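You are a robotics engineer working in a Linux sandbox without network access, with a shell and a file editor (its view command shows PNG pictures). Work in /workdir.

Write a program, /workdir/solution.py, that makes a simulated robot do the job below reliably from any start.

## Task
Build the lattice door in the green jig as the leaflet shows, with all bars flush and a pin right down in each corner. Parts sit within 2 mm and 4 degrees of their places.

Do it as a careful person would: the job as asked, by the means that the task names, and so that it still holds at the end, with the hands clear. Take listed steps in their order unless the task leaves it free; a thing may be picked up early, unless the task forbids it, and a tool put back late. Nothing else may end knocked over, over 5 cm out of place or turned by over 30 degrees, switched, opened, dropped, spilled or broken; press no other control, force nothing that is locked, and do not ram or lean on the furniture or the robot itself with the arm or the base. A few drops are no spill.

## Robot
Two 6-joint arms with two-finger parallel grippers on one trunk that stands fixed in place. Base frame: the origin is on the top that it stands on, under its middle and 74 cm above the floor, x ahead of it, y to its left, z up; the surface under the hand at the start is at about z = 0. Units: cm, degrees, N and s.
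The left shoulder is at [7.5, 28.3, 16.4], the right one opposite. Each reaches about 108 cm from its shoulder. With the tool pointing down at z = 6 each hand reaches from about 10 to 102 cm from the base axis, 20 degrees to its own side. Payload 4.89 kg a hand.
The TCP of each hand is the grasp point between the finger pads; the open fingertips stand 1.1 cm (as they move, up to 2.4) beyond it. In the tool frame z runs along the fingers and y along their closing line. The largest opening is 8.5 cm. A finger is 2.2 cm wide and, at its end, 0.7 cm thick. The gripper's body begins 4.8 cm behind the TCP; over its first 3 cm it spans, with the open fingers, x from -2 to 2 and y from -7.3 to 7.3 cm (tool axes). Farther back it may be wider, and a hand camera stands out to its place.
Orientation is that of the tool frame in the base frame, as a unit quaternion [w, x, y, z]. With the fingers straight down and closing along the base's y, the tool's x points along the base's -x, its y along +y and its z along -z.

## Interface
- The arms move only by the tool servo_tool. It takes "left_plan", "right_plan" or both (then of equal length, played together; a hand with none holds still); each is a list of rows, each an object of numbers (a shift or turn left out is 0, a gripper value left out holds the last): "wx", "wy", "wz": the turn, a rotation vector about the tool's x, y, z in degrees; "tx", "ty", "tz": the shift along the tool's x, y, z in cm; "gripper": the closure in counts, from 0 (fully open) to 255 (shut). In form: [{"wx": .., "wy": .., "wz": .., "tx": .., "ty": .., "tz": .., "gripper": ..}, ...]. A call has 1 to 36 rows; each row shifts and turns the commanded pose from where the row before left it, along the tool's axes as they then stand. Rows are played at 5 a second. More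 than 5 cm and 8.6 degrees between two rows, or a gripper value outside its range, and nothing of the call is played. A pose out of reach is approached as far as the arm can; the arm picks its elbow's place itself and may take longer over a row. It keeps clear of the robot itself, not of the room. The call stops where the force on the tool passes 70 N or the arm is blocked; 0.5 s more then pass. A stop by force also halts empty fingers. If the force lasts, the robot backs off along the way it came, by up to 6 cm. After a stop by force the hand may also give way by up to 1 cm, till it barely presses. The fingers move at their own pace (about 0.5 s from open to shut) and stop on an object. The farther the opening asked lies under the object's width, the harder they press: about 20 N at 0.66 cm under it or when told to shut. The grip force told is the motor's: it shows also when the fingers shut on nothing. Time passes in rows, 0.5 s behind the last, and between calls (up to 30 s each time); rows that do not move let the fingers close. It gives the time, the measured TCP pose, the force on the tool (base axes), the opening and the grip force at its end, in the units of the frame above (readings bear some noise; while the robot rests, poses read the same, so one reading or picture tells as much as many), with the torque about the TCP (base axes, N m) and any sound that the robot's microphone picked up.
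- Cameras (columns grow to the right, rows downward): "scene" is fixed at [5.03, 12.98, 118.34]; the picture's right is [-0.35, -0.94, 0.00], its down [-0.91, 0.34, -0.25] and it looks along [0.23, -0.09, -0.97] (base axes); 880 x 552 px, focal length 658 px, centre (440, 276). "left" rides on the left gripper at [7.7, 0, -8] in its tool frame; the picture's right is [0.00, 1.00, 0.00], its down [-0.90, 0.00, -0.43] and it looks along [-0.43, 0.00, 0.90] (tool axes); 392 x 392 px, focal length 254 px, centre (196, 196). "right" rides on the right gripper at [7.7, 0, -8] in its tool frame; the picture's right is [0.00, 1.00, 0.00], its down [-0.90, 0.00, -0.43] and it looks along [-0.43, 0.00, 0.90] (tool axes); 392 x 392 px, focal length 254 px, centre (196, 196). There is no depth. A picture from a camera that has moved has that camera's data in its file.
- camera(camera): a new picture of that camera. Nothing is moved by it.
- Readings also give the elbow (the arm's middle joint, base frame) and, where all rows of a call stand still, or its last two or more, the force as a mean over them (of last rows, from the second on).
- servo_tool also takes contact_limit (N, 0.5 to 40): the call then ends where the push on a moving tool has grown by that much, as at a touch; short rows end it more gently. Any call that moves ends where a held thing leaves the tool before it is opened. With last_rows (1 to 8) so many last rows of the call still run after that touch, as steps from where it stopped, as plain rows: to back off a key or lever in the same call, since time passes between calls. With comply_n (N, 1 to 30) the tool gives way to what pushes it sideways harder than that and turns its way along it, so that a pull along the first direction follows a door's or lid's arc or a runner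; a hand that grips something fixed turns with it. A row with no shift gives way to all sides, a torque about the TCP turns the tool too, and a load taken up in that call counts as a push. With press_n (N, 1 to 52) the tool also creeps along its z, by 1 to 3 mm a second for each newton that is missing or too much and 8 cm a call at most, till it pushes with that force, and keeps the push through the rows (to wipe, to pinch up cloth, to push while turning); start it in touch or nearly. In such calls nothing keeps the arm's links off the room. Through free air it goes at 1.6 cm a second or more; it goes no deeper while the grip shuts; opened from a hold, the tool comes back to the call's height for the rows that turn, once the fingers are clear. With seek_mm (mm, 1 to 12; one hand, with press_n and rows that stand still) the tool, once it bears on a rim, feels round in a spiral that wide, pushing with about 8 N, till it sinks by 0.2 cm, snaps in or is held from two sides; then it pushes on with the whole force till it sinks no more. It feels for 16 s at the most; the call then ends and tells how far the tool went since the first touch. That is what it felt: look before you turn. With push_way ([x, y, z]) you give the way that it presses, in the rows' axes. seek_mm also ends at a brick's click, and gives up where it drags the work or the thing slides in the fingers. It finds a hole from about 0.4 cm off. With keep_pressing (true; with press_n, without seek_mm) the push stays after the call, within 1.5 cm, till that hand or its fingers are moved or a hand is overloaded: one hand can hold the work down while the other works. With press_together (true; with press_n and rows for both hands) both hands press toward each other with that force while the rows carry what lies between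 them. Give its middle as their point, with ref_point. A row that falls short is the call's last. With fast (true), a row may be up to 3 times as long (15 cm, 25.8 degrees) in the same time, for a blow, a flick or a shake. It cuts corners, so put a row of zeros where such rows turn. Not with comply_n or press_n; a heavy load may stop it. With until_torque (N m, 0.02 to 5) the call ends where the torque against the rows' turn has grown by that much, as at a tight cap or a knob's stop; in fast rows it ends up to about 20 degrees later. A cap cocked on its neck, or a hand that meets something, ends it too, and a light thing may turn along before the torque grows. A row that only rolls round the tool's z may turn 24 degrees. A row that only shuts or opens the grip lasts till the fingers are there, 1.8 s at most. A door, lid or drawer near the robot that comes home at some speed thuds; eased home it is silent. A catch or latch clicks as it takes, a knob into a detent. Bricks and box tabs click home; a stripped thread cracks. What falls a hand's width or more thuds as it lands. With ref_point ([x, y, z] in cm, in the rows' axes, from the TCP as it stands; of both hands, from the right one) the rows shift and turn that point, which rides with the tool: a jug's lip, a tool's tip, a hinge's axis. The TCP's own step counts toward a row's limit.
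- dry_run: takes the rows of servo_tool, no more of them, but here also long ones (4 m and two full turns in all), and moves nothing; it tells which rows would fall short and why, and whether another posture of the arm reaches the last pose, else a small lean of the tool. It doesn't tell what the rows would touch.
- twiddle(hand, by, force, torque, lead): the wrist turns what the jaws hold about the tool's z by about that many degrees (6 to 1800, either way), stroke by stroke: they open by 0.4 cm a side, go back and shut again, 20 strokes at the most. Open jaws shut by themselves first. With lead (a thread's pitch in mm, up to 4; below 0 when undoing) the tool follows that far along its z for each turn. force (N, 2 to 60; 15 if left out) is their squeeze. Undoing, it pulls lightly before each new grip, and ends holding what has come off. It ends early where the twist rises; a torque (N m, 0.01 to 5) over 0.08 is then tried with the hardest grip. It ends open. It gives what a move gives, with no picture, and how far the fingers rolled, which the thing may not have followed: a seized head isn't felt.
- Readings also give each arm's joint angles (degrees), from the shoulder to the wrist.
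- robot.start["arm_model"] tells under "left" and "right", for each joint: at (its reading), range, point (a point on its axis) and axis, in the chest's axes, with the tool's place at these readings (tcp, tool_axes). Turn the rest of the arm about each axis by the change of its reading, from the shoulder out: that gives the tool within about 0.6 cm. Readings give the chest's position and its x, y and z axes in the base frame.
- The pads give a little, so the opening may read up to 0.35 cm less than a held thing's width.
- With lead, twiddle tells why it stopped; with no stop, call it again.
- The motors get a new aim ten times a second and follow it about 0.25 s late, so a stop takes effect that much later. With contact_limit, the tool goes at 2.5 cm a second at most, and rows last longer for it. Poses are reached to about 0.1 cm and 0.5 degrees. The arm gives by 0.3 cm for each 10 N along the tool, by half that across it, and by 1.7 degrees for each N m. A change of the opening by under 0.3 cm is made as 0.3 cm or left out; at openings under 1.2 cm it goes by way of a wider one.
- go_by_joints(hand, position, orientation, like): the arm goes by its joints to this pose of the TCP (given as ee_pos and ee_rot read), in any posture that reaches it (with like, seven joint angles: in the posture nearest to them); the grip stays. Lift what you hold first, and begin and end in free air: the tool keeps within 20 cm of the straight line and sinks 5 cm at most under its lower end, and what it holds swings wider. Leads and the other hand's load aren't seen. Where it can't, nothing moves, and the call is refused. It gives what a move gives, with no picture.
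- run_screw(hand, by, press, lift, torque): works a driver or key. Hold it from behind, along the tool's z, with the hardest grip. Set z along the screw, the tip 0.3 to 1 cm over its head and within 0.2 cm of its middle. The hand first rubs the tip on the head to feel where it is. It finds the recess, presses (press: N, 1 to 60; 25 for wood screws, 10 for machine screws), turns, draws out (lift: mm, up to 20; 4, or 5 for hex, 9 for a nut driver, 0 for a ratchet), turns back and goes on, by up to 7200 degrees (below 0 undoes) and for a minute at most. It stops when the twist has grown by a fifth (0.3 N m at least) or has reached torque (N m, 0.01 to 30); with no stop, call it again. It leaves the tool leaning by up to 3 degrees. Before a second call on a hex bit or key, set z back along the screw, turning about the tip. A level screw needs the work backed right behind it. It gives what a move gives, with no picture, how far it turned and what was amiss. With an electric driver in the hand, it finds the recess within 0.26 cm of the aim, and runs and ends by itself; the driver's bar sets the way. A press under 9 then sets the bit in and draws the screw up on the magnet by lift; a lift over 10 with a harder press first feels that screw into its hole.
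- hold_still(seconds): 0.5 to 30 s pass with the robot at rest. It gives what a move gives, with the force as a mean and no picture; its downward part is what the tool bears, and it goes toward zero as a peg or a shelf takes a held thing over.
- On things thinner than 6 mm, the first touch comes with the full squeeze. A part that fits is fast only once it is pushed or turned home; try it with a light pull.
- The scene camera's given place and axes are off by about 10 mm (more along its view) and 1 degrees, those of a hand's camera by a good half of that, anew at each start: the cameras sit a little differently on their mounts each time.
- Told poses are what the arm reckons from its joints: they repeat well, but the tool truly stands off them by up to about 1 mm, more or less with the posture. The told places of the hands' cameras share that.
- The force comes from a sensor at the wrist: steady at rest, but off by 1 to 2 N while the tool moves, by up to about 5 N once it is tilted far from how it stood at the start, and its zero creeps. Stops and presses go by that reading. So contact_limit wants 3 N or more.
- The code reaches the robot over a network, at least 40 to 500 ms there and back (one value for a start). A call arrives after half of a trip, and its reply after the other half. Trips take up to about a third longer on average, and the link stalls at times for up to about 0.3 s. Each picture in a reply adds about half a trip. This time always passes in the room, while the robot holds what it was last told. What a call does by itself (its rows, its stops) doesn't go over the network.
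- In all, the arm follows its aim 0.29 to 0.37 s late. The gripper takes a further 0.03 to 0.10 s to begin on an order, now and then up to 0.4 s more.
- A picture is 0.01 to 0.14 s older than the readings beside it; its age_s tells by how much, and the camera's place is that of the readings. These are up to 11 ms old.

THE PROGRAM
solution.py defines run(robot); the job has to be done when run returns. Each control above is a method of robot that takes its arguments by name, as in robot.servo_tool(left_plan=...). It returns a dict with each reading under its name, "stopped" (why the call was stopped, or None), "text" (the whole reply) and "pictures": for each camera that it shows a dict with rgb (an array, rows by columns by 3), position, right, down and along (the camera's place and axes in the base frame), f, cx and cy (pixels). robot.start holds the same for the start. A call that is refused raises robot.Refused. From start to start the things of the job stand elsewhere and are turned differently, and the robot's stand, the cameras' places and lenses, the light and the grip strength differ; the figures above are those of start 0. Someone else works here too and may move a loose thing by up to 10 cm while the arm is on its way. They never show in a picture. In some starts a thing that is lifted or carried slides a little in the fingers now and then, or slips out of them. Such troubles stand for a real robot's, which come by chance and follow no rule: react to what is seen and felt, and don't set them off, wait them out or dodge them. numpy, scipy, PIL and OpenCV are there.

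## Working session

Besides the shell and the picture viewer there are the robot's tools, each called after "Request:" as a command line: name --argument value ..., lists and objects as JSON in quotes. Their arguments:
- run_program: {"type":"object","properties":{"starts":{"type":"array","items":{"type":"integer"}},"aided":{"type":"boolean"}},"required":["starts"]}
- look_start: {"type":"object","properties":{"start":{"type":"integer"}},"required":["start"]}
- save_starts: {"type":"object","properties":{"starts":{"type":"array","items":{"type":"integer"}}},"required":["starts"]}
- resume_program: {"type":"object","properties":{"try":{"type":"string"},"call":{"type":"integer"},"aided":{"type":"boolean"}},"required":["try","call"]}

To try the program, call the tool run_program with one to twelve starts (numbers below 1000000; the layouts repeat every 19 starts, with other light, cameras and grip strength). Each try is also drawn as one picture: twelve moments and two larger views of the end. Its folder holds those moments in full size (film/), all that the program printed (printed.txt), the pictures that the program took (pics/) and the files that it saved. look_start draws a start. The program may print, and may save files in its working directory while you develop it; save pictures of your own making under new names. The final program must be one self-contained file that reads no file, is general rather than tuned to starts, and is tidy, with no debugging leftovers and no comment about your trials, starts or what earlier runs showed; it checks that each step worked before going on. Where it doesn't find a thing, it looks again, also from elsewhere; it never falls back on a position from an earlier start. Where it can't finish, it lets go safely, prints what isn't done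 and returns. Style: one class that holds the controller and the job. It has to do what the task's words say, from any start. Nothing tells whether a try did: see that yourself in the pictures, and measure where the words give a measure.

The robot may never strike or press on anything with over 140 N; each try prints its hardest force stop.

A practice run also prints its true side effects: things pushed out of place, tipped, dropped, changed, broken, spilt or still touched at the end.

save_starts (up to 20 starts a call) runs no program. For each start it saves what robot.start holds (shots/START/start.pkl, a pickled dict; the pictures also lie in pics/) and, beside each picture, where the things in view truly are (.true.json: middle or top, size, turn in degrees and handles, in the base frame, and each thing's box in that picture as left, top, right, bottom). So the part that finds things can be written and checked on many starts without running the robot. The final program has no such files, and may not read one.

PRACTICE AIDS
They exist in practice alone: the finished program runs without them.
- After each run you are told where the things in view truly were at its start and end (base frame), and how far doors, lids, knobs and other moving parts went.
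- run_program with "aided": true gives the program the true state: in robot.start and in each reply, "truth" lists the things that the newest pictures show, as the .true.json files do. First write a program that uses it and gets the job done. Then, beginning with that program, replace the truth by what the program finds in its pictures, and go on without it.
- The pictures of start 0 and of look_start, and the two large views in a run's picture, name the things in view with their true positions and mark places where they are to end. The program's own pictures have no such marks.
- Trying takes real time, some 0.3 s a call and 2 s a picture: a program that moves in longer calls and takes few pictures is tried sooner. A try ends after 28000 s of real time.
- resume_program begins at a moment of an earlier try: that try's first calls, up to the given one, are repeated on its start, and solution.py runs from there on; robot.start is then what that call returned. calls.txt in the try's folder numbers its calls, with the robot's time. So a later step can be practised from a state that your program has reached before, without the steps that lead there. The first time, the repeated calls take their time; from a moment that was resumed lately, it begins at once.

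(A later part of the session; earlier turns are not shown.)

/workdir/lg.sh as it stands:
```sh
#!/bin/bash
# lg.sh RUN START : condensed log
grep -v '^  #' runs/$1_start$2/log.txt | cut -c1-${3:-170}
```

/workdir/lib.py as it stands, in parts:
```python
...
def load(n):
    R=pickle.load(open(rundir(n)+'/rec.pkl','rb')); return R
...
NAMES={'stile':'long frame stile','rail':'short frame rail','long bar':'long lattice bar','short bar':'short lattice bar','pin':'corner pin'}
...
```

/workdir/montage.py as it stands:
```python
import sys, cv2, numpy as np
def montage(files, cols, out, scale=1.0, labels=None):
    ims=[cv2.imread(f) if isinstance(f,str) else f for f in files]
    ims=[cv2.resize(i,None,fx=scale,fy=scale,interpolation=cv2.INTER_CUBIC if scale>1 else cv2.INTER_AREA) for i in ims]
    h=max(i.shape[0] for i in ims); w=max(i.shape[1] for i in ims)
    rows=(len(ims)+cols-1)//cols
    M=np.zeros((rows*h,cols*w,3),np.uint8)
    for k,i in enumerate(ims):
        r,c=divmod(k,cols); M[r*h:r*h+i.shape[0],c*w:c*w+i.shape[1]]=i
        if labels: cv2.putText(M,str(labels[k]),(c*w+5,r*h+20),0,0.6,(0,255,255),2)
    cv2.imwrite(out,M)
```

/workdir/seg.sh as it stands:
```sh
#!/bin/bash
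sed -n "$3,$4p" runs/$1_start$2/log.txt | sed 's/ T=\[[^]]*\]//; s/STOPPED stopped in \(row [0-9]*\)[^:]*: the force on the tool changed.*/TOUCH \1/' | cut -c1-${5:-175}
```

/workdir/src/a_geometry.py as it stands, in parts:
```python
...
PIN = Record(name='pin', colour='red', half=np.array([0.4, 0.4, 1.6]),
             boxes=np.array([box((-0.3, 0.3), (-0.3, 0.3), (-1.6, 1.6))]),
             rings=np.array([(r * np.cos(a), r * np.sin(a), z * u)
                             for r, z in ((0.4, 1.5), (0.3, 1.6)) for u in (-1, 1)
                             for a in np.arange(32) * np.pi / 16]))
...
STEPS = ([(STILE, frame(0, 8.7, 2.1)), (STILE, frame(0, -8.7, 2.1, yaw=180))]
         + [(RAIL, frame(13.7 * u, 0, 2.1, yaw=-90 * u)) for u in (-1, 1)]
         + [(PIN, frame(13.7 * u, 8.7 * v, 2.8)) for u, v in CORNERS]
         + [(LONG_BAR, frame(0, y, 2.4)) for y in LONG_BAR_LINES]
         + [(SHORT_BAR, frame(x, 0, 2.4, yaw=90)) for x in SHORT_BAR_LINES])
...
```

Request:
run_program --starts '[3,6,10,13,15,17,18,4,7,12,14,9]' --aided true

```text
start 3: the program ran to its end; ended at 654 s after 320 calls; force stops 0; side effects: none; picture: runs/016_start3/film.png
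truly, at the start (base frame, cm): long frame stile middle [40.7, 21.3, 0.9], turned 4.0 degrees; short frame rail middle [42.5, -21.3, 0.9], turned 1.0 degrees; long frame stile middle [39.4, 27.4, 0.9], turned 0.0 degrees; short frame rail middle [50.9, -26.3, 0.9], turned 178.0 degrees; long lattice bar middle [33.3, 32.4, 0.6], turned 5.0 degrees; long lattice bar middle [28.1, 40.6, 0.6], turned 2.0 degrees; long lattice bar middle [40.7, 45.1, 0.6], turned 175.0 degrees; short lattice bar middle [48.1, -31.1, 0.6], turned 5.0 degrees; short lattice bar middle [47.2, -37.3, 0.6], turned -174.0 degrees; short lattice bar middle [33.7, -50.7, 0.6], turned 167.0 degrees; short lattice bar middle [51.7, -3.8, 0.6], turned -104.0 degrees; corner pin middle [9.1, -11.2, 1.6], turned -161.0 degrees; corner pin middle [24.0, -25.5, 2.0], turned -72.0 degrees; corner pin middle [15.9, -19.5, 1.6], turned -164.0 degrees; corner pin middle [24.3, -41.7, 1.6], turned 48.0 degrees; leaflet middle [69.6, 1.6, 13.3], turned -90.0 degrees
truly, at the end (base frame, cm): long frame stile middle [43.7, 0.0, 2.1], turned -90.0 degrees; short frame rail middle [35.0, -13.7, 2.1], turned 180.0 degrees; long frame stile middle [26.3, 0.0, 2.1], turned 90.0 degrees; short frame rail middle [35.0, 13.7, 2.1], turned 0.0 degrees; long lattice bar middle [31.2, 0.0, 2.4], turned -90.0 degrees; long lattice bar middle [35.0, 0.0, 2.4], turned -90.0 degrees; long lattice bar middle [38.8, 0.0, 2.4], turned 90.0 degrees; short lattice bar middle [35.0, 4.4, 2.4], turned 0.0 degrees; short lattice bar middle [35.0, 8.3, 2.4], turned 180.0 degrees; short lattice bar middle [35.1, -8.5, 2.4], turned 180.0 degrees; short lattice bar middle [35.0, -4.5, 2.4], turned 0.0 degrees; corner pin middle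 [26.3, 13.7, 2.8], turned -25.0 degrees; corner pin middle [43.7, 13.7, 2.8], turned -143.0 degrees; corner pin middle [43.7, -13.7, 2.8], turned 96.0 degrees
built 15 ['  #320 r[15]  t=654 p=[51.14, -33.16, 57.82] F=[-0.2, -0.7, -0.5] T=[0.1, -0.03, -0.01] w=8.51/0.1  ', 'The door is built.', 'real 2203.0006926059723 calls 320']

start 6: the program ran to its end; ended at 600 s after 303 calls; force stops 0; side effects: none; picture: runs/016_start6/film.png
truly, at the start (base frame, cm): long frame stile middle [32.4, 22.6, 0.9], turned -8.0 degrees; short frame rail middle [40.9, -25.1, 0.9], turned 21.0 degrees; long frame stile middle [28.5, 51.9, 0.9], turned -164.0 degrees; short frame rail middle [40.7, -50.1, 0.9], turned -151.0 degrees; long lattice bar middle [36.7, 33.5, 0.6], turned 5.0 degrees; long lattice bar middle [37.3, 38.5, 0.6], turned 1.0 degrees; long lattice bar middle [26.7, 42.4, 0.6], turned 176.0 degrees; short lattice bar middle [39.9, -33.9, 0.6], turned 3.0 degrees; short lattice bar middle [37.8, -37.9, 0.6], turned -5.0 degrees; short lattice bar middle [39.0, -41.8, 0.6], turned 0.0 degrees; short lattice bar middle [50.1, 4.0, 0.6], turned -93.0 degrees; corner pin middle [24.0, -29.2, 2.0], turned -90.0 degrees; corner pin middle [24.0, -32.8, 2.0], turned -90.0 degrees; corner pin middle [24.0, -36.4, 2.0], turned -90.0 degrees; leaflet middle [66.7, 8.8, 13.3], turned -81.0 degrees
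truly, at the end (base frame, cm): long frame stile middle [26.3, 0.0, 2.1], turned 90.0 degrees; long frame stile middle [43.7, 0.0, 2.1], turned -90.0 degrees; short frame rail middle [35.0, -13.7, 2.1], turned 180.0 degrees; long lattice bar middle [31.2, 0.0, 2.4], turned -90.0 degrees; long lattice bar middle [35.0, 0.0, 2.4], turned -90.0 degrees; long lattice bar middle [38.8, 0.0, 2.4], turned 90.0 degrees; short lattice bar middle [35.0, -8.4, 2.4], turned 0.0 degrees; short lattice bar middle [35.0, 8.4, 2.4], turned 0.0 degrees; short lattice bar middle [35.0, -4.4, 2.4], turned 0.0 degrees; short lattice bar middle [35.0, 4.4, 2.4], turned 180.0 degrees; corner pin middle [43.7, -13.7, 2.8], turned 119.0 degrees
built 15 ['  #303 r[15]  t=600 p=[50.87, -33.01, 57.95] F=[0.2, 1.2, -0.2] T=[-0.18, 0.05, -0.01] w=8.53/0.1  ', 'The door is built.', 'real 2145.7004883289337 calls 303']

start 10: the program ran to its end; ended at 530 s after 292 calls; force stops 0; side effects: none; picture: runs/016_start10/film.png
truly, at the start (base frame, cm): long frame stile middle [20.1, 20.6, 0.9], turned -178.0 degrees; short frame rail middle [45.2, -22.1, 0.9], turned -6.0 degrees; long frame stile middle [43.3, 28.1, 0.9], turned -4.0 degrees; short frame rail middle [38.8, -28.5, 0.9], turned 5.0 degrees; long lattice bar middle [38.8, 33.1, 0.6], turned 1.0 degrees; long lattice bar middle [37.0, 37.5, 0.6], turned 0.0 degrees; long lattice bar middle [43.1, 45.6, 0.6], turned -21.0 degrees; short lattice bar middle [41.3, -33.5, 0.6], turned 0.0 degrees; short lattice bar middle [41.0, -37.7, 0.6], turned 4.0 degrees; short lattice bar middle [51.2, -41.8, 0.6], turned -6.0 degrees; short lattice bar middle [53.3, -2.2, 0.6], turned 75.0 degrees; corner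 pin middle [24.0, -32.8, 2.0], turned -90.0 degrees; leaflet middle [69.6, 0.3, 13.3], turned -86.0 degrees
truly, at the end (base frame, cm): long frame stile middle [43.7, 0.0, 2.1], turned -90.0 degrees; short frame rail middle [35.0, -13.7, 2.1], turned 180.0 degrees; long frame stile middle [26.3, 0.0, 2.1], turned 90.0 degrees; short frame rail middle [35.0, 13.7, 2.1], turned 0.0 degrees; long lattice bar middle [31.2, 0.0, 2.4], turned -90.0 degrees; long lattice bar middle [35.0, 0.0, 2.4], turned -90.0 degrees; long lattice bar middle [38.8, 0.0, 2.4], turned -90.0 degrees; short lattice bar middle [35.0, -4.4, 2.4], turned 0.0 degrees; short lattice bar middle [35.1, 8.4, 2.4], turned 0.0 degrees; short lattice bar middle [35.0, 4.4, 2.4], turned 0.0 degrees; short lattice bar middle [35.0, -8.4, 2.4], turned 0.0 degrees
built 15 ['  #292 r[2]  t=530 p=[50.95, -33.01, 57.99] F=[0.4, -0.4, 0.1] T=[0.08, 0.05, 0.01] w=8.52/0.1  ', 'The door is built.', 'real 1888.8626010417938 calls 292']

start 13: the program ran to its end; ended at 740 s after 360 calls; force stops 0; side effects: none; picture: runs/016_start13/film.png
truly, at the start (base frame, cm): long frame stile middle [30.4, 7.8, 0.9], turned 4.0 degrees; short frame rail middle [41.7, -36.6, 0.9], turned -1.0 degrees; long frame stile middle [41.0, 14.4, 0.9], turned 1.0 degrees; short frame rail middle [41.6, -43.2, 0.9], turned 6.0 degrees; long lattice bar middle [34.2, 18.6, 0.6], turned -1.0 degrees; long lattice bar middle [37.0, 22.5, 0.6], turned 0.0 degrees; long lattice bar middle [37.4, 31.2, 0.6], turned -167.0 degrees; short lattice bar middle [42.4, -48.6, 0.6], turned 1.0 degrees; short lattice bar middle [44.6, -52.5, 0.6], turned -5.0 degrees; short lattice bar middle [39.9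, -65.5, 0.6], turned -96.0 degrees; short lattice bar middle [51.5, -5.4, 0.6], turned 100.0 degrees; leaflet middle [68.4, -28.2, 13.3], turned -84.0 degrees
truly, at the end (base frame, cm): long frame stile middle [26.3, -15.0, 2.1], turned 90.0 degrees; short frame rail middle [35.0, -1.3, 2.1], turned 0.0 degrees; long frame stile middle [43.7, -15.0, 2.1], turned -90.0 degrees; short frame rail middle [35.0, -28.7, 2.1], turned -180.0 degrees; long lattice bar middle [38.8, -15.0, 2.4], turned -90.0 degrees; long lattice bar middle [35.0, -15.0, 2.4], turned -90.0 degrees; long lattice bar middle [31.2, -15.0, 2.4], turned 90.0 degrees; short lattice bar middle [35.0, -19.4, 2.4], turned 0.0 degrees; short lattice bar middle [35.0, -6.6, 2.4], turned 0.0 degrees; short lattice bar middle [35.0, -10.6, 2.4], turned 0.0 degrees; short lattice bar middle [35.0, -23.4, 2.4], turned 0.0 degrees
built 15 ['  #360 r[13]  t=740 p=[50.96, -33.16, 57.95] F=[0.2, 0.0, 0.2] T=[-0.03, 0.03, 0.01] w=8.5/0.1  ', 'The door is built.', 'real 2479.8670427799225 calls 360']

start 15: the program ran to its end; ended at 644 s after 329 calls; force stops 0; side effects: none; picture: runs/016_start15/film.png
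truly, at the start (base frame, cm): long frame stile middle [34.6, 21.8, 0.9], turned -5.0 degrees; short frame rail middle [45.6, -23.0, 0.9], turned -1.0 degrees; long frame stile middle [38.8, 29.5, 0.9], turned 1.0 degrees; short frame rail middle [39.2, -29.3, 0.9], turned 0.0 degrees; long lattice bar middle [37.0, 33.2, 0.6], turned 0.0 degrees; long lattice bar middle [39.8, 38.1, 0.6], turned -7.0 degrees; long lattice bar middle [35.0, 49.7, 0.6], turned -179.0 degrees; short lattice bar middle [40.5, -34.2, 0.6], turned -1.0 degrees; short lattice bar middle [36.9, -38.6, 0.6], turned 2.0 degrees; short lattice bar middle [34.0, -43.9, 0.6], turned -5.0 degrees; short lattice bar middle [52.1, 2.3, 0.6], turned -97.0 degrees; leaflet middle [66.8, 2.2, 13.3], turned -95.0 degrees; setting block middle [69.0, 52.0, 1.5], turned -102.0 degrees
truly, at the end (base frame, cm): long frame stile middle [26.3, 0.0, 2.1], turned 90.0 degrees; short frame rail middle [35.0, 13.7, 2.1], turned 0.0 degrees; long frame stile middle [43.7, 0.0, 2.1], turned -90.0 degrees; short frame rail middle [35.0, -13.7, 2.1], turned -180.0 degrees; long lattice bar middle [38.8, 0.0, 2.4], turned -90.0 degrees; long lattice bar middle [31.2, 0.0, 2.4], turned -90.0 degrees; long lattice bar middle [35.0, 0.0, 2.4], turned 90.0 degrees; short lattice bar middle [35.0, -4.4, 2.4], turned 0.0 degrees; short lattice bar middle [35.0, 4.4, 2.4], turned 0.0 degrees; short lattice bar middle [35.0, 8.4, 2.4], turned 0.0 degrees; short lattice bar middle [35.0, -8.4, 2.4], turned 180.0 degrees
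built 15 ['  #329 r[15]  t=644 p=[51.21, -33.11, 57.87] F=[0.2, 0.1, 0.0] T=[-0.02, 0.06, 0.0] w=8.53/0.1  ', 'The door is built.', 'real 2197.663809776306 calls 329']

start 17: the program ran to its end; ended at 544 s after 291 calls; force stops 0; side effects: none; picture: runs/016_start17/film.png
truly, at the start (base frame, cm): long frame stile middle [33.8, 22.8, 0.9], turned 1.0 degrees; short frame rail middle [46.5, -20.7, 0.9], turned -172.0 degrees; long frame stile middle [29.6, 28.9, 0.9], turned 0.0 degrees; short frame rail middle [36.6, -28.3, 0.9], turned 6.0 degrees; long lattice bar middle [39.1, 33.5, 0.6], turned 0.0 degrees; long lattice bar middle [38.9, 37.5, 0.6], turned 1.0 degrees; long lattice bar middle [40.8, 42.7, 0.6], turned -9.0 degrees; short lattice bar middle [38.8, -33.4, 0.6], turned 3.0 degrees; short lattice bar middle [41.7, -39.6, 0.6], turned 21.0 degrees; short lattice bar middle [33.9, -48.7, 0.6], turned 169.0 degrees; short lattice bar middle [50.3, 9.6, 0.6], turned -85.0 degrees; corner pin middle [33.1, -20.3, 1.6], turned 68.0 degrees; corner pin middle [18.0, -33.7, 1.6], turned -157.0 degrees; leaflet middle [67.7, 11.4, 13.3], turned -84.0 degrees
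truly, at the end (base frame, cm): long frame stile middle [43.7, 0.0, 2.1], turned -90.0 degrees; short frame rail middle [35.0, -13.7, 2.1], turned 180.0 degrees; long frame stile middle [26.3, 0.0, 2.1], turned 90.0 degrees; short frame rail middle [35.0, 13.7, 2.1], turned 0.0 degrees; long lattice bar middle [35.0, 0.0, 2.4], turned -90.0 degrees; long lattice bar middle [31.2, 0.0, 2.4], turned -90.0 degrees; long lattice bar middle [38.8, 0.0, 2.4], turned -90.0 degrees; short lattice bar middle [35.0, 4.4, 2.4], turned 0.0 degrees; short lattice bar middle [35.0, -8.4, 2.4], turned 0.0 degrees; short lattice bar middle [35.0, -4.4, 2.4], turned 180.0 degrees; short lattice bar middle [35.0, 8.4, 2.4], turned 180.0 degrees
built 15 ['  #291 r[15]  t=544 p=[50.92, -32.98, 58.1] F=[0.3, -0.1, 0.0] T=[0.03, 0.03, -0.01] w=8.53/0.1  ', 'The door is built.', 'real 1927.8163044452667 calls 291']

start 18: the program ran to its end; ended at 526 s after 296 calls; force stops 0; side effects: none; picture: runs/016_start18/film.png
truly, at the start (base frame, cm): long frame stile middle [26.8, 21.7, 0.9], turned 7.0 degrees; short frame rail middle [42.1, -21.4, 0.9], turned 178.0 degrees; long frame stile middle [36.6, 29.2, 0.9], turned -1.0 degrees; short frame rail middle [31.3, -52.2, 0.9], turned -178.0 degrees; long lattice bar middle [37.5, 33.4, 0.6], turned 0.0 degrees; long lattice bar middle [45.5, 37.7, 0.6], turned 177.0 degrees; long lattice bar middle [36.1, 49.8, 0.6], turned -145.0 degrees; short lattice bar middle [36.5, -28.6, 0.6], turned -25.0 degrees; short lattice bar middle [38.1, -37.7, 0.6], turned 4.0 degrees; short lattice bar middle [29.5, -43.4, 0.6], turned 14.0 degrees; short lattice bar middle [49.9, 2.1, 0.6], turned -105.0 degrees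; corner pin middle [24.0, -29.2, 2.0], turned -90.0 degrees; corner pin middle [24.0, -32.8, 2.0], turned -90.0 degrees; leaflet middle [67.6, 2.5, 13.3], turned -84.0 degrees
truly, at the end (base frame, cm): long frame stile middle [43.7, 0.0, 2.1], turned -90.0 degrees; short frame rail middle [35.0, 13.7, 2.1], turned 0.0 degrees; long frame stile middle [26.3, 0.0, 2.1], turned 90.0 degrees; short frame rail middle [35.0, -13.7, 2.1], turned -180.0 degrees; long lattice bar middle [35.0, 0.0, 2.4], turned -90.0 degrees; long lattice bar middle [38.8, 0.0, 2.4], turned 90.0 degrees; long lattice bar middle [31.2, 0.0, 2.4], turned 90.0 degrees; short lattice bar middle [35.0, -8.4, 2.4], turned 0.0 degrees; short lattice bar middle [35.1, 8.4, 2.4], turned 0.0 degrees; short lattice bar middle [35.0, -4.4, 2.4], turned 0.0 degrees; short lattice bar middle [35.0, 4.4, 2.4], turned 180.0 degrees; corner pin middle [43.7, 13.7, 2.8], turned -43.0 degrees; corner pin middle [26.3, 13.7, 2.8], turned -20.0 degrees
built 15 ['  #296 r[15]  t=526 p=[51.21, -32.98, 57.96] F=[-0.3, -0.1, -0.1] T=[0.0, -0.05, -0.01] w=8.47/0.1  ', 'The door is built.', 'real 1852.7741060256958 calls 296']

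start 4: the program ran to its end; ended at 574 s after 318 calls; force stops 0; side effects: none; picture: runs/016_start4/film.png
truly, at the start (base frame, cm): long frame stile middle [34.1, 7.1, 0.9], turned 177.0 degrees; short frame rail middle [40.7, -36.0, 0.9], turned 8.0 degrees; long frame stile middle [36.6, 12.2, 0.9], turned -1.0 degrees; short frame rail middle [40.0, -43.4, 0.9], turned 2.0 degrees; long lattice bar middle [44.7, 18.1, 0.6], turned -173.0 degrees; long lattice bar middle [31.8, 22.9, 0.6], turned 1.0 degrees; long lattice bar middle [25.6, 27.9, 0.6], turned 178.0 degrees; short lattice bar middle [41.1, -48.7, 0.6], turned 0.0 degrees; short lattice bar middle [38.7, -54.9, 0.6], turned -10.0 degrees; short lattice bar middle [50.6, -63.4, 0.6], turned -6.0 degrees; short lattice bar middle [54.3, -10.7, 0.6], turned -113.0 degrees; corner pin middle [24.0, -44.2, 2.0], turned -90.0 degrees; corner pin middle [24.4, -58.5, 1.6], turned 165.0 degrees; leaflet middle [69.7, -3.0, 13.3], turned -91.0 degrees
truly, at the end (base frame, cm): long frame stile middle [43.7, -15.0, 2.1], turned -90.0 degrees; short frame rail middle [35.0, -28.7, 2.1], turned 180.0 degrees; long frame stile middle [26.3, -15.0, 2.1], turned 90.0 degrees; short frame rail middle [35.0, -1.3, 2.1], turned 0.0 degrees; long lattice bar middle [38.8, -15.0, 2.4], turned 90.0 degrees; long lattice bar middle [31.2, -15.0, 2.4], turned -90.0 degrees; long lattice bar middle [35.0, -15.0, 2.4], turned 90.0 degrees; short lattice bar middle [35.0, -19.4, 2.4], turned 0.0 degrees; short lattice bar middle [35.0, -6.7, 2.4], turned 0.0 degrees; short lattice bar middle [35.0, -10.6, 2.4], turned 0.0 degrees; short lattice bar middle [35.0, -23.4, 2.4], turned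 -180.0 degrees
built 15 ['  #318 r[13]  t=574 p=[51.0, -33.21, 57.82] F=[0.0, -0.1, 0.6] T=[0.0, 0.0, 0.0] w=8.52/0.1  ', 'The door is built.', 'real 2126.375529527664 calls 318']

start 7: the program ran to its end; ended at 670 s after 332 calls; force stops 0; side effects: none; picture: runs/016_start7/film.png
truly, at the start (base frame, cm): long frame stile middle [39.6, 37.8, 0.9], turned 3.0 degrees; short frame rail middle [5.4, -24.2, 0.9], turned 103.0 degrees; long frame stile middle [35.5, 43.7, 0.9], turned 4.0 degrees; short frame rail middle [35.5, -10.5, 0.9], turned -16.0 degrees; long lattice bar middle [32.0, 48.2, 0.6], turned 0.0 degrees; long lattice bar middle [24.4, 52.7, 0.6], turned 179.0 degrees; long lattice bar middle [27.6, 66.2, 0.6], turned -5.0 degrees; short lattice bar middle [40.4, -17.1, 0.6], turned -2.0 degrees; short lattice bar middle [32.4, -21.8, 0.6], turned 3.0 degrees; short lattice bar middle [44.0, -31.0, 0.6], turned 45.0 degrees; short lattice bar middle [44.5, 22.1, 0.6], turned -83.0 degrees; corner pin middle [10.4, 5.1, 1.6], turned -132.0 degrees; corner pin middle [19.0, -14.2, 2.0], turned -90.0 degrees; corner pin middle [19.0, -17.8, 2.0], turned -90.0 degrees; corner pin middle [28.3, -25.5, 1.6], turned -78.0 degrees; leaflet middle [58.7, 8.3, 13.3], turned -89.0 degrees
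truly, at the end (base frame, cm): long frame stile middle [38.7, 15.0, 2.1], turned -90.0 degrees; short frame rail middle [30.0, 1.3, 2.1], turned 180.0 degrees; long frame stile middle [21.3, 15.0, 2.1], turned 90.0 degrees; short frame rail middle [30.0, 28.7, 2.1], turned 0.0 degrees; long lattice bar middle [30.0, 15.0, 2.4], turned -90.0 degrees; long lattice bar middle [33.8, 15.0, 2.4], turned 90.0 degrees; long lattice bar middle [26.2, 15.0, 2.4], turned -90.0 degrees; short lattice bar middle [30.0, 19.4, 2.4], turned 0.0 degrees; short lattice bar middle [30.0, 10.6, 2.4], turned 0.0 degrees; short lattice bar middle [30.0, 23.4, 2.4], turned 0.0 degrees; short lattice bar middle [30.0, 6.6, 2.4], turned 0.0 degrees; corner pin middle [38.7, 1.3, 2.8], turned -165.0 degrees; corner pin middle [38.7, 28.7, 2.8], turned -76.0 degrees; corner pin middle [21.3, 1.3, 2.8], turned -32.0 degrees
built 15 ['  #332 r[19]  t=669 p=[50.91, -33.19, 57.91] F=[0.0, -0.3, -0.2] T=[0.04, 0.0, 0.0] w=8.51/0.0  ', 'The door is built.', 'real 2327.8849682807922 calls 332']

start 12: the program ran to its end; ended at 605 s after 293 calls; force stops 0; side effects: none; picture: runs/016_start12/film.png
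truly, at the start (base frame, cm): long frame stile middle [25.9, 31.3, 0.9], turned -11.0 degrees; short frame rail middle [6.7, -16.7, 0.9], turned -82.0 degrees; long frame stile middle [37.0, 38.0, 0.9], turned 0.0 degrees; short frame rail middle [56.4, -13.6, 0.9], turned 32.0 degrees; long lattice bar middle [41.7, 44.0, 0.6], turned -3.0 degrees; long lattice bar middle [37.0, 47.5, 0.6], turned 0.0 degrees; long lattice bar middle [40.2, 59.0, 0.6], turned 33.0 degrees; short lattice bar middle [36.1, -17.3, 0.6], turned 17.0 degrees; short lattice bar middle [35.9, -27.5, 0.6], turned -3.0 degrees; short lattice bar middle [55.0, -26.6, 0.6], turned -153.0 degrees; short lattice bar middle [50.5, 15.7, 0.6], turned 96.0 degrees; corner pin middle [16.9, -9.9, 1.6], turned -94.0 degrees; corner pin middle [24.0, -19.2, 2.0], turned -90.0 degrees; corner pin middle [24.0, -22.8, 2.0], turned -90.0 degrees; corner pin middle [13.1, -31.3, 1.6], turned -46.0 degrees; leaflet middle [64.9, 18.8, 13.3], turned -87.0 degrees
truly, at the end (base frame, cm): long frame stile middle [43.7, 10.0, 2.1], turned -90.0 degrees; short frame rail middle [35.0, -3.7, 2.1], turned 180.0 degrees; long frame stile middle [26.3, 10.0, 2.1], turned 90.0 degrees; short frame rail middle [35.0, 23.7, 2.1], turned 0.0 degrees; long lattice bar middle [31.2, 10.0, 2.4], turned -90.0 degrees; long lattice bar middle [35.0, 10.0, 2.4], turned -90.0 degrees; long lattice bar middle [38.8, 10.0, 2.4], turned -90.0 degrees; short lattice bar middle [35.0, 1.5, 2.4], turned 0.0 degrees; short lattice bar middle [35.1, 18.3, 2.4], turned 0.0 degrees; short lattice bar middle [35.0, 14.3, 2.4], turned 180.0 degrees; short lattice bar middle [35.0, 5.5, 2.4], turned 180.0 degrees; corner pin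 middle [26.3, -3.7, 2.8], turned -91.0 degrees; corner pin middle [43.7, -3.7, 2.8], turned -44.0 degrees
built 15 ['  #293 r[17]  t=605 p=[51.14, -33.12, 57.94] F=[0.3, 0.4, 1.4] T=[-0.03, 0.04, -0.01] w=8.52/0.0  ', 'The door is built.', 'real 2124.7789435386658 calls 293']

start 14: the program ran to its end; ended at 659 s after 313 calls; force stops 0; side effects: none; picture: runs/016_start14/film.png
truly, at the start (base frame, cm): long frame stile middle [35.3, 37.0, 0.9], turned -179.0 degrees; short frame rail middle [16.9, -7.9, 0.9], turned 79.0 degrees; long frame stile middle [46.5, 11.0, 0.9], turned 4.0 degrees; short frame rail middle [38.5, -39.7, 0.9], turned 148.0 degrees; long lattice bar middle [32.6, 18.9, 0.6], turned -1.0 degrees; long lattice bar middle [30.1, 22.3, 0.6], turned 1.0 degrees; long lattice bar middle [43.3, 27.0, 0.6], turned -4.0 degrees; short lattice bar middle [45.1, -50.2, 0.6], turned -11.0 degrees; short lattice bar middle [34.7, -62.5, 0.6], turned -91.0 degrees; short lattice bar middle [41.8, -64.2, 0.6], turned -71.0 degrees; short lattice bar middle [52.2, -15.3, 0.6], turned -76.0 degrees; corner pin middle [17.6, -27.4, 1.6], turned 19.0 degrees; corner pin middle [24.0, -44.2, 2.0], turned -90.0 degrees; corner pin middle [24.0, -47.8, 2.0], turned -90.0 degrees; corner pin middle [17.3, -43.3, 1.6], turned -168.0 degrees; leaflet middle [69.2, -15.9, 13.3], turned -92.0 degrees
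truly, at the end (base frame, cm): long frame stile middle [43.7, -15.0, 2.1], turned -90.0 degrees; short frame rail middle [35.0, -28.7, 2.1], turned -180.0 degrees; long frame stile middle [26.3, -15.0, 2.1], turned 90.0 degrees; short frame rail middle [35.0, -1.3, 2.1], turned 0.0 degrees; long lattice bar middle [31.2, -15.0, 2.4], turned -90.0 degrees; long lattice bar middle [38.8, -15.0, 2.4], turned -90.0 degrees; long lattice bar middle [35.0, -15.0, 2.4], turned -90.0 degrees; short lattice bar middle [35.0, -6.6, 2.4], turned 0.0 degrees; short lattice bar middle [35.1, -23.4, 2.4], turned 0.0 degrees; short lattice bar middle [35.0, -10.6, 2.4], turned 0.0 degrees; short lattice bar middle [35.0, -19.4, 2.4], turned 0.0 degrees; corner pin middle [26.3, -28.7, 2.8], turned 12.0 degrees; corner pin middle [43.7, -1.3, 2.8], turned -9.0 degrees; corner pin middle [26.3, -1.3, 2.8], turned 0.0 degrees
built 15 ['  #313 r[16]  t=659 p=[50.88, -33.22, 57.74] F=[0.9, -0.5, -0.1] T=[0.04, 0.12, -0.02] w=8.48/0.1  ', 'The door is built.', 'real 2292.0080029964447 calls 313']

start 9: the program ran to its end; ended at 585 s after 319 calls; force stops 0; side effects: none; picture: runs/016_start9/film.png
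truly, at the start (base frame, cm): long frame stile middle [36.1, 56.6, 0.9], turned 16.0 degrees; short frame rail middle [31.4, -17.3, 0.9], turned 5.0 degrees; long frame stile middle [34.2, 27.4, 0.9], turned -12.0 degrees; short frame rail middle [31.4, -24.0, 0.9], turned -3.0 degrees; long lattice bar middle [33.2, 38.1, 0.6], turned -13.0 degrees; long lattice bar middle [32.9, 44.2, 0.6], turned 180.0 degrees; long lattice bar middle [32.9, 47.7, 0.6], turned 0.0 degrees; short lattice bar middle [34.1, -29.1, 0.6], turned -3.0 degrees; short lattice bar middle [36.1, -36.2, 0.6], turned -2.0 degrees; short lattice bar middle [39.0, -47.8, 0.6], turned 101.0 degrees; short lattice bar middle [45.5, -1.9, 0.6], turned 98.0 degrees; corner pin middle [19.0, -20.6, 2.0], turned -90.0 degrees; corner pin middle [19.0, -24.2, 2.0], turned -90.0 degrees; corner pin middle [19.0, -27.8, 2.0], turned -90.0 degrees; corner pin middle [23.7, -35.6, 1.6], turned 77.0 degrees; leaflet middle [63.4, 14.9, 13.3], turned -88.0 degrees
truly, at the end (base frame, cm): long frame stile middle [21.3, 5.0, 2.1], turned 90.0 degrees; short frame rail middle [30.0, 18.7, 2.1], turned 0.0 degrees; long frame stile middle [38.7, 5.0, 2.1], turned -90.0 degrees; short frame rail middle [30.0, -8.7, 2.1], turned 180.0 degrees; long lattice bar middle [26.2, 5.0, 2.4], turned -90.0 degrees; long lattice bar middle [30.0, 5.0, 2.4], turned 90.0 degrees; long lattice bar middle [33.8, 5.0, 2.4], turned -90.0 degrees; short lattice bar middle [30.0, 0.6, 2.4], turned 0.0 degrees; short lattice bar middle [30.1, -3.4, 2.4], turned 0.0 degrees; short lattice bar middle [30.1, 13.4, 2.4], turned 180.0 degrees; short lattice bar middle [30.0, 9.4, 2.4], turned 0.0 degrees; corner pin middle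 [21.3, -8.7, 2.8], turned -63.0 degrees; corner pin middle [38.7, 18.7, 2.8], turned 136.0 degrees
built 15 ['  #319 r[17]  t=585 p=[50.94, -33.25, 57.71] F=[-0.3, 0.1, 0.2] T=[-0.03, -0.04, -0.02] w=8.53/0.0  ', 'The door is built.', 'real 2043.5807831287384 calls 319']
```

```bash
cd /workdir && cat > chk.py <<'EOF'
exec(open('lib.py').read())
run=int(sys.argv[1])
for d in sorted(glob.glob('runs/%03d_start*'%run),key=lambda d:int(d.split('start')[1])):
    st=int(d.split('start')[1]); R=load((run,st)); jig=R['jig']['right']
    T=[t for s in R['shots'][-2:] for t in s['truth'] or []]
    worst=[];miss=[]
    for shape,place in STEPS:
        tgt=jig@place; c=[t for t in T if t['name']==NAMES[shape.name]]
        if not c: miss.append(shape.name); continue
        t=min(c,key=lambda t:norm(np.array(t['centre'])-tgt[:3,3]))
        e=np.array(t['centre'])-tgt[:3,3]
        if norm(e)>1: miss.append(shape.name); continue
        worst.append((norm(e[:2]),abs(e[2]),min(t['tilt'],180-t['tilt']) if shape is PIN else t['tilt']))
    log=open(d+'/log.txt').read()
    ins=[float(l.split()[-1]) for l in log.split('\n') if 'in place' in l][-15:]
    tops=[float(l.split()[-1]) for l in log.split('\n') if l.startswith('    top')]
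    print(st,'seen',len(worst),'miss',miss,'worst xy,z,tilt',np.max(worst,axis=0),'min final score',min(ins),'tops',np.round([min(tops),max(tops)],2),len(tops))
EOF
python chk.py 16
```

```text
3 seen 15 miss [] worst xy,z,tilt [0.13 0.   0.  ] min final score 0.69 tops [-0.06  0.02] 15
4 seen 15 miss [] worst xy,z,tilt [0.091 0.002 1.   ] min final score 0.55 tops [-0.05  0.02] 15
6 seen 15 miss [] worst xy,z,tilt [0.037 0.001 0.   ] min final score 0.59 tops [-0.07  0.02] 15
7 seen 15 miss [] worst xy,z,tilt [0.047 0.001 1.   ] min final score 0.6 tops [-0.06  0.01] 15
9 seen 15 miss [] worst xy,z,tilt [0.079 0.002 1.   ] min final score 0.65 tops [-0.06  0.  ] 15
10 seen 15 miss [] worst xy,z,tilt [0.14  0.002 0.   ] min final score 0.62 tops [-0.05  0.02] 15
12 seen 15 miss [] worst xy,z,tilt [0.122 0.    0.   ] min final score 0.62 tops [-0.07 -0.  ] 15
13 seen 15 miss [] worst xy,z,tilt [0.045 0.001 0.   ] min final score 0.64 tops [-0.04  0.02] 15
14 seen 15 miss [] worst xy,z,tilt [0.151 0.001 0.   ] min final score 0.45 tops [-0.05  0.01] 16
15 seen 15 miss [] worst xy,z,tilt [0.073 0.001 0.   ] min final score 0.57 tops [-0.08  0.02] 15
17 seen 15 miss [] worst xy,z,tilt [0.058 0.    0.   ] min final score 0.7 tops [-0.08  0.02] 15
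18 seen 15 miss [] worst xy,z,tilt [0.13  0.001 0.   ] min final score 0.64 tops [-0.05  0.03] 15
```

```bash
cd /workdir && for k in 3 4 6 7 9 10 12 13 14 15 17 18; do echo "--- $k: shots $(grep -c ' shot ' runs/016_start$k/log.txt) dry $(grep -c ' dry ' runs/016_start$k/log.txt) short $(grep -c 'fall short' runs/016_start$k/log.txt) wiggles $(grep -c wiggled runs/016_start$k/log.txt)"; grep -n 'STOPPED\|out of reach\|REFUSED\|no grasp\|hand over\|Error' runs/016_start$k/log.txt | grep -v "as much as was asked" | sed 's/F=\[[^]]*\] T=\[[^]]*\]//' | cut -c1-190; done
```

```text
--- 3: shots 83 dry 23 short 0 wiggles 5
365:  #247 l[17]  t=483 p=[51.12, -5.67, 9.57]  w=0.0/36.5 STOPPED stopped in row 5 (left hand): the held thing left the tool; the commanded pose is now the  
--- 4: shots 82 dry 25 short 0 wiggles 8
339:    hand over 1.2001665001518436 [  3.97   -2.011  -0.      0.095 127.236 127.236] [  -1.9    -0.     -1.98   -0.     -0.   -180.  ]
--- 6: shots 77 dry 23 short 0 wiggles 5
--- 7: shots 86 dry 27 short 1 wiggles 5
409:  #275 r[14]  t=536 p=[40.29, -10.09, 9.7]  w=0.0/36.2 STOPPED stopped in row 7 (right hand): the held thing left the tool; the commanded pose is now the 
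--- 9: shots 77 dry 38 short 0 wiggles 6
--- 10: shots 74 dry 20 short 0 wiggles 5
--- 12: shots 77 dry 16 short 0 wiggles 5
--- 13: shots 100 dry 30 short 0 wiggles 10
--- 14: shots 77 dry 33 short 2 wiggles 4
--- 15: shots 87 dry 22 short 0 wiggles 5
123:  #90 r[27]  t=172 p=[39.11, -28.99, 9.91]  w=0.0/27.8 STOPPED stopped in row 5 (right hand): the held thing left the tool; the commanded pose is now the 
356:  #243 l[15]  t=464 p=[37.26, 26.94, 10.6]  w=0.0/28.4 STOPPED stopped in row 8 (left hand): the held thing left the tool; the commanded pose is now the  
--- 17: shots 74 dry 21 short 0 wiggles 4
--- 18: shots 75 dry 24 short 0 wiggles 3
```

```bash
cd /workdir && ./seg.sh 016 4 318 372 190
```

```text
  #222 l[10] {'contact_limit': 7} t=372 p=[35.05, -15.48, 4.92] F=[-2.7, -2.2, -1.9] w=1.2/30.6 TOUCH row 10
    down [-0.036 -0.014  0.467 -0.259  0.324 -0.145] 0
  #223 l[13] {'press_n': 7} t=376 p=[35.07, -15.55, 4.45] F=[-2.2, 1.2, 7.1] w=1.2/30.6  
    wiggled [ 0.052 -0.001 -0.007 -0.413 -0.168 -0.05 ]
  #224 l[3]  t=377 p=[35.06, -15.53, 5.81] F=[-0.1, -1.5, -1.2] w=1.92/0.0  
  #225 l[1]  t=378 p=[35.07, -15.53, 5.81] F=[-0.03, -1.47, -1.05] w=0.0/22.8  
  #226 l[2] {'contact_limit': 10} t=380 p=[35.06, -14.39, 5.82] F=[-1.1, -2.0, 0.0] w=0.0/23.3  
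  #227 l[5] {'press_n': 10} t=381 p=[35.05, -14.38, 5.54] F=[-2.22, 1.14, 8.9] w=0.0/21.6  
    top -0.012663157384261048
== done long bar at call 227 (real 1301 s, cpu 39 s)
  #228 l[15]  t=385 p=[47.34, 18.44, 15.21] F=[-0.6, 0.5, -0.4] w=8.52/0.0  
  #229 shot 61
    leads [(0.87, 45.2, 18.2, 8), (0.64, 32.0, 23.0, 0), (0.23, 20.0, 20.8, 12)]
    seen [  44.761   18.107    0.6     -7.658  123.617 -123.617] 0.79
    grasp 10.141903475941527 [   4.      -1.98    -0.      -0.    -127.279 -127.279]
  #230 l[3]  t=388 p=[48.79, 18.58, 7.18] F=[-0.2, -0.1, 0.4] w=1.92/0.0  
  #231 shot 62
    late look [ 0.001  0.034  0.01  -0.003  0.018  0.036] 0.5139965210996923
  #232 l[10] {'contact_limit': 6} t=392 p=[48.7, 18.58, 2.59] F=[-0.6, -0.7, 0.3] w=1.92/0.1  
    at grasp [ 0.03  -0.006 -0.041 -0.104 -0.086  0.077]
  #233 l[1]  t=393 p=[48.7, 18.58, 2.58] F=[-0.54, -0.54, 0.04] w=1.2/30.8  
    hand over 1.2001665001518436 [  3.97   -2.011  -0.      0.095 127.236 127.236] [  -1.9    -0.     -1.98   -0.     -0.   -180.  ]
  #234 l[10]  t=396 p=[36.97, 1.49, 10.48] F=[-0.8, 5.4, 1.4] w=1.2/31.2  
  #235 shot 63
    in hand [ 0.008  0.001  0.081 -0.001 -0.079  0.   ] 0.53 [   0. -127.  127.] 1.0
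  #236 l[13]  t=400 p=[38.87, -19.1, 10.64] F=[-0.2, -0.2, -0.4] w=1.2/30.9  
  #237 shot 64
    in hand [ 0.039  0.025 -0.261  0.001 -2.849 -0.078] 0.74 [ -0.  -0. 180.] 0.0
  #238 l[9] {'contact_limit': 7} t=404 p=[38.82, -19.06, 4.46] F=[-1.0, -1.6, 1.3] w=1.2/31.0  
    down [-0.014 -0.017 -0.051 -0.083 -0.422 -0.095] 0
  #239 l[3]  t=406 p=[38.81, -19.04, 5.95] F=[-0.7, -1.0, -0.3] w=1.92/0.0  
  #240 l[1]  t=407 p=[38.81, -19.04, 5.95] F=[-0.73, -0.61, -0.24] w=0.0/23.4  
  #241 l[5] {'contact_limit': 10} t=410 p=[38.78, -14.64, 5.7] F=[-0.8, -0.6, 0.5] w=0.0/23.4  
  #242 l[5] {'press_n': 10} t=412 p=[38.78, -14.65, 5.44] F=[-2.18, 1.75, 8.31] w=0.0/20.8  
    top 0.020947831613744583
== done long bar at call 242 (real 1411 s, cpu 42 s)
  #243 l[14]  t=415 p=[33.8, 22.83, 15.34] F=[-0.4, 0.1, -0.2] w=8.52/0.0  
  #244 shot 65
    leads [(0.83, 31.8, 23.0, 2)]
    seen [  31.811   22.943    0.6      0.001    0.    -178.882] 0.93
    grasp 0.33959002273954 [  -0.     -0.     -1.98   -0.     -0.   -180.  ]
  #245 l[3]  t=418 p=[31.82, 22.92, 7.26] F=[-0.4, -0.4, -0.2] w=1.92/0.1  
  #246 shot 66
    late look [ 0.011  0.059 -0.006 -0.002 -0.004  0.138] 0.7172567055483038
  #247 l[10] {'contact_limit': 6} t=422 p=[31.84, 22.94, 2.53] F=[0.8, 0.0, 1.3] w=1.92/0.1  
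    at grasp [-0.04   0.056  0.043 -0.111 -0.119 -0.004]
  #248 l[1]  t=423 p=[31.84, 22.94, 2.54] F=[0.3, -0.17, 0.84] w=1.2/30.8  
  #249 l[16]  t=427 p=[31.21, -15.11, 10.66] F=[-0.3, -0.2, -0.1] w=1.2/30.7  
  #250 shot 67
    in hand [ 0.003  0.045 -0.001 -0.003  0.003 -0.087] 0.8 [  0.   0. 180.] 0.0
  #251 l[10] {'contact_limit': 7} t=432 p=[31.2, -15.06, 4.34] F=[-0.3, -0.6, 2.9] w=1.2/30.6  
    down [ 0.016  0.042 -0.007  0.082 -0.102  0.153] 0
  #252 l[3]  t=434 p=[31.19, -15.03, 5.91] F=[-0.6, -0.2, -0.5] w=1.92/0.1  
  #253 l[1]  t=435 p=[31.18, -15.02, 5.9] F=[-0.65, -0.09, -0.71] w=0.0/23.5  
  #254 l[2] {'contact_limit': 10} t=436 p=[31.27, -15.1, 5.6] F=[-0.1, -0.1, 0.7] w=0.0/23.9  
```

```bash
cd /workdir && ./lg.sh 016 13 140 | grep -v "late look\|at grasp" | sed -n 8,175p
```

```text
    leads [(0.9, 30.4, 7.8, 4), (0.89, 40.6, 14.4, 2), (0.33, 37.2, -43.6, 6), (0.32, 45.8, -36.8, -2)]
    leads [(0.9, 30.4, 7.8, 4), (0.58, 40.8, 14.4, 2)]
    seen [30.311  7.836  0.9    0.     0.     3.695] 0.8
    grasp 1.2887138612900022 [ 0.    0.   -1.68  0.    0.    0.  ]
    in hand [ 0.026 -0.04  -0.067  0.    -0.999  0.273] 0.66 [ 0. -0.  0.] 0.0
    down [ 0.075 -0.051 -0.044 -0.245 -0.694  0.103] 0
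    top -0.01219136626425854
== done stile at call 69 (real 415 s, cpu 13 s)
    leads [(0.86, 41.2, 14.6, 2)]
    seen [40.896 14.486  0.9    0.    -0.     1.41 ] 0.87
    grasp 0.46561085581555944 [ 0.    0.   -1.68  0.    0.    0.  ]
    leads [(0.89, 35.9, 12.3, 2), (0.18, 14.5, 14.3, -14), (0.17, 15.3, 8.7, 18)]
    seen [36.215 12.187  0.9   -0.    -0.     1.713] 0.91
    grasp 0.5362930300232119 [ 0.    0.   -1.68  0.    0.    0.  ]
    in hand [ 0.004 -0.03   0.     0.001 -0.001  0.05 ] 0.62 [ 0. -0. -0.] 0.0
    down [-0.023  0.02   0.236  0.247  1.122  0.203] 0
    wiggled [0.001 0.015 0.215 0.084 0.636 0.202]
    wiggled [0.004 0.008 0.215 0.166 0.554 0.04 ]
    wiggled [-0.006 -0.037  0.185  0.003  0.555  0.202]
    top -0.009978994957147158
== done stile at call 89 (real 589 s, cpu 18 s)
    leads [(0.95, 41.4, -43.2, 6), (0.94, 41.6, -36.6, -2), (0.67, 45.4, 14.6, 0)]
    leads [(0.96, 41.6, -36.8, -2), (0.95, 41.4, -43.2, 6)]
    seen [ 41.564 -43.175   0.9    -0.     -0.      6.489] 1.0
    grasp 1.8595481079674527 [  -0.     -0.     -1.68   -0.     -0.   -180.  ]
    in hand [-0.01  -0.037  0.001 -0.001  0.002  0.141] 0.76 [-0.  0.  0.] 0.01
    down [-0.031  0.002  0.052  0.11   0.015  0.316] 0
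    top 0.008508287783443258
== done rail at call 103 (real 730 s, cpu 25 s)
    leads [(0.95, 41.6, -36.6, -2)]
    seen [ 41.672 -36.583   0.9    -0.     -0.     -1.201] 0.99
    grasp 0.3557711009500265 [ 0.    0.   -1.68  0.    0.    0.  ]
    in hand [ 0.02   0.045 -0.    -0.005 -0.002 -0.064] 0.76 [-0. -0. -0.] -0.01
    down [ 0.101 -0.01   0.797 -0.001 -0.254  0.226] 0
    wiggled [ 0.061 -0.014  0.017  0.228  0.09   0.111]
    top 0.020894336409559067
== done rail at call 117 (real 841 s, cpu 28 s)
    leads [(1.0, 51.6, 13.6, 0), (1.0, 25.2, 12.2, 0), (1.0, 36.2, 14.2, 0), (0.86, 9.8, -27.6, 0), (0.75, 24.0, -47.8, 0), (0.72, 23.9, -44
    leads []
    leads []
    leads []
    leads [(0.69, 9.8, -27.6, 0)]
    seen [  9.778 -27.574   1.598   0.003   0.003 -73.227] 0.89
    grasp 3.3874657035618974 [  0.935   0.251  -2.624   3.141 -23.862  14.78 ]
    down [-0.02  -0.019  0.115 -0.119  0.002 -0.24 ] 0.171831246075409
    top 0.017344230186564502
== done pin at call 144 (real 978 s, cpu 30 s)
    leads [(0.99, 26.9, -53.1, 0), (0.98, 24.6, -47.9, 0), (0.96, 24.6, -43.9, 0)]
    seen [ 23.983 -47.823   1.995  -0.002   0.001 140.336] 0.74
    grasp 2.0614241966544222 [  0.429  -0.247  -2.778 -15.691   4.204 149.287]
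    down [-0.051  0.019  0.069  0.201 -0.163  0.036] 0.09693264036141924
    top -0.040941310615385085
== done pin at call 165 (real 1088 s, cpu 31 s)
    leads [(1.0, 24.2, -44.2, 0)]
    seen [ 24.026 -44.217   1.995   0.      0.001 -30.264] 0.75
    grasp 2.6798911605044795 [ -0.478   0.128  -2.778  17.254  -2.272 164.163]
    down [ 0.002 -0.009  0.099 -0.085  0.131  0.004] 0.1432515072142615
    top -0.01199376482488379
== done pin at call 186 (real 1201 s, cpu 33 s)
    leaflet [ 59.023 -28.575   0.      0.      0.      6.   ]
    leaflet [ 59.016 -28.513   0.      0.      0.      6.   ]
    leads [(1.0, 43.5, -29.0, 0), (1.0, 43.5, -1.5, 0), (0.98, 25.5, -29.2, 0), (0.82, 26.4, -52.6, 0), (0.77, 26.4, -1.2, 0)]
    leads [(1.0, 43.3, -28.9, 0)]
    leads [(1.0, 43.7, -1.6, 0)]
    leads [(1.0, 26.4, -28.6, 0)]
    leads [(1.0, 27.1, -52.9, 0)]
    seen [ 26.499 -52.729   1.598  -0.002   0.007  27.604] 0.78
    grasp 1.509136395458236 [  0.128  -0.478  -2.778 -10.99    8.433 104.567]
    down [-0.069 -0.01   0.036  0.002  0.156  0.149] 0.0947863571516252
    top 0.005981889862031409
== done pin at call 247 (real 1475 s, cpu 36 s)
    leads [(0.95, 37.0, 22.6, 0), (0.89, 34.2, 18.6, -2), (0.88, 37.4, 31.2, 12), (0.38, 40.4, -60.8, 84), (0.29, 36.4, -48.6, 0), (0.25, 45
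    leads [(0.94, 36.8, 22.6, 0), (0.87, 34.2, 18.6, -2), (0.59, 36.8, 31.2, 14)]
    seen [36.931 22.512  0.6    0.     0.     0.01 ] 0.96
    grasp 0.3463373171623347 [ 0.    0.   -1.98  0.    0.    0.  ]
    in hand [-0.028 -0.044 -0.002  0.001 -0.004 -0.061] 0.89 [ 0. -0. -0.] 0.01
    down [-0.027 -0.001  0.006  0.003  0.007 -0.152] 0
    top -0.019952376168583807
== done long bar at call 261 (real 1610 s, cpu 42 s)
    leads [(0.91, 34.2, 18.6, -2), (0.62, 37.6, 31.4, 14)]
    seen [34.148 18.628  0.6    0.    -0.    -1.411] 0.94
    grasp 0.4128268410045425 [ 0.    0.   -1.98  0.    0.    0.  ]
    in hand [-0.027 -0.041 -0.001  0.001 -0.005 -0.032] 0.77 [ 0. -0. -0.] 0.0
    down [-0.047  0.027 -0.009 -0.16  -0.008 -0.042] 0
    top -0.01984409494116468
== done long bar at call 274 (real 1727 s, cpu 45 s)
    leads [(0.85, 37.4, 31.2, 12)]
    seen [37.283 31.256  0.6    0.     0.    12.931] 0.95
    grasp 0.3105366311785273 [ 0.    0.   -1.98  0.    0.    0.  ]
    in hand [-0.001 -0.034 -0.    -0.001 -0.004 -0.053] 0.85 [ -0.   0. 180.] 0.0
    down [-0.037  0.025 -0.001  0.163  0.105  0.099] 0
    top -0.020095209952302184
== done long bar at call 287 (real 1847 s, cpu 48 s)
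    leads [(0.97, 42.2, -48.6, 0), (0.96, 39.8, -65.4, 84), (0.95, 51.4, -5.4, -80), (0.92, 44.2, -52.4, -6), (0.54, 22.8, -46.0, -90), (0.5
    leads [(0.99, 42.4, -48.6, 0), (0.93, 44.0, -52.4, -6), (0.35, 40.0, -65.2, 84), (0.22, 38.2, -67.8, 70), (0.2, 41.2, -68.8, -82), (0.16
    seen [ 42.332 -48.563   0.6     0.     -0.      0.817] 1.0
    grasp 1.2915431213447566 [-1.9   0.   -1.98  0.    0.    0.  ]
    in hand [-0.124  0.035 -0.236  0.003 -3.858 -0.027] 0.97 [ 0.  0. -0.] -0.01
    in hand [-0.002  0.002  0.     0.     0.002 -0.001] 0.99 [  -0.    0. -180.] -0.0
    down [ 0.047 -0.008  1.141 -0.105 -0.309  0.036] 0
    wiggled [ 0.104 -0.028  0.814 -0.105 -0.767  0.036]
    wiggled [ 0.076 -0.049  0.823  0.006 -0.538 -0.083]
    wiggled [-0.083 -0.079  0.701  0.006 -0.309 -0.083]
    in hand [-0.019  0.002 -0.123  0.031 -4.553 -0.161] 0.96 [  0.  -0. 180.] -0.02
    in hand [-0.003  0.001  0.     0.     0.003  0.026] 0.96 [0. 0. 0.] -0.0
    down [-0.028  0.004  1.301  0.167  0.079  0.116] 0
    wiggled [-0.112 -0.02   0.576  0.053  0.193  0.124]
    wiggled [-0.11  -0.045 -0.039 -0.061 -0.15   0.132]
    top 0.00485896646922912
== done short bar at call 313 (real 2175 s, cpu 56 s)
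    leads [(0.99, 40.0, -65.4, 84), (0.9, 44.4, -52.8, -6), (0.25, 57.2, -51.8, 14)]
    seen [ 39.94  -65.548   0.6    -0.      0.     83.88 ] 1.0
    grasp 1.4441950694885506 [   1.9     0.     -1.98   -0.     -0.   -180.  ]
    in hand [ 0.098 -0.036 -0.155  0.003  2.114  0.047] 0.96 [   0.   -0. -180.] 0.0
    down [ 0.01   0.051  1.115 -0.347 -0.145  0.101] 0
    wiggled [ 0.026 -0.009  0.091 -0.347 -0.03   0.101]
    top 0.023025862167613376
== done short bar at call 327 (real 2282 s, cpu 59 s)
    leads [(0.98, 51.4, -5.4, -80)]
    seen [ 51.498  -5.425   0.6    -0.     -0.    -80.234] 1.0
    grasp 1.5333455899227904 [   1.9     0.     -1.98   -0.     -0.   -180.  ]
    in hand [ 0.005 -0.038 -0.473  0.001  4.284  0.036] 0.97 [-0. -0.  0.] -0.0
    in hand [-0.001 -0.     0.    -0.     0.     0.008] 0.96 [   0.   -0. -180.] 0.0
    down [-0.062 -0.025  0.056  0.12   0.252 -0.236] 0
    top 0.0035833404780971634
== done short bar at call 342 (real 2371 s, cpu 62 s)
    leads [(0.95, 44.6, -52.6, -6)]
    seen [ 44.593 -52.542   0.6    -0.     -0.     -5.355] 1.0
    grasp 1.3786357332068784 [-1.9   0.   -1.98  0.    0.    0.  ]
    in hand [ 0.003  0.033  0.    -0.    -0.002  0.175] 0.96 [ 0. -0.  0.] -0.02
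    down [ 0.089 -0.015 -0.002 -0.112 -0.468  0.351] 0
    top 0.00016943171015215697
== done short bar at call 355 (real 2451 s, cpu 65 s)
    in place stile [-0.006 -0.    -0.023 -0.039  0.029  0.039] 0.66
    in place stile [0.008 0.054 0.004 0.07  0.007 0.031] 0.72
    in place rail [-0.033 -0.003  0.094 -0.04  -0.338 -0.   ] 0.84
    in place rail [ 0.009 -0.026  0.039 -0.006  0.122  0.067] 0.82
    in place pin [ 0.016 -0.009 -0.01  -0.003 -0.001  0.   ] 0.86
    in place pin [-0.015 -0.043 -0.01   0.036 -0.038 -0.   ] 0.99
    in place pin [-0.019 -0.01  -0.012  0.008 -0.043  0.   ] 0.88
    in place pin [-0.009 -0.008 -0.024  0.009 -0.015 -0.   ] 1.0
    in place long bar [ 0.061 -0.032  0.075  0.01   0.068  0.064] 0.86
    in place long bar [ 0.068 -0.02   0.08  -0.064  0.033  0.065] 0.83
    in place long bar [ 0.06  -0.026  0.098  0.008  0.437  0.065] 0.91
    in place short bar [-0.021  0.047  0.084  0.065 -0.116  0.096] 0.82
    in place short bar [-0.02   0.006  0.058 -0.08   0.033  0.115] 0.79
    in place short bar [-0.032  0.028  0.074  0.045 -0.125  0.085] 0.87
    in place short bar [-0.021 -0.004  0.028 -0.069  0.166  0.097] 0.64
The door is built.
real 2479.8670427799225 calls 360
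```

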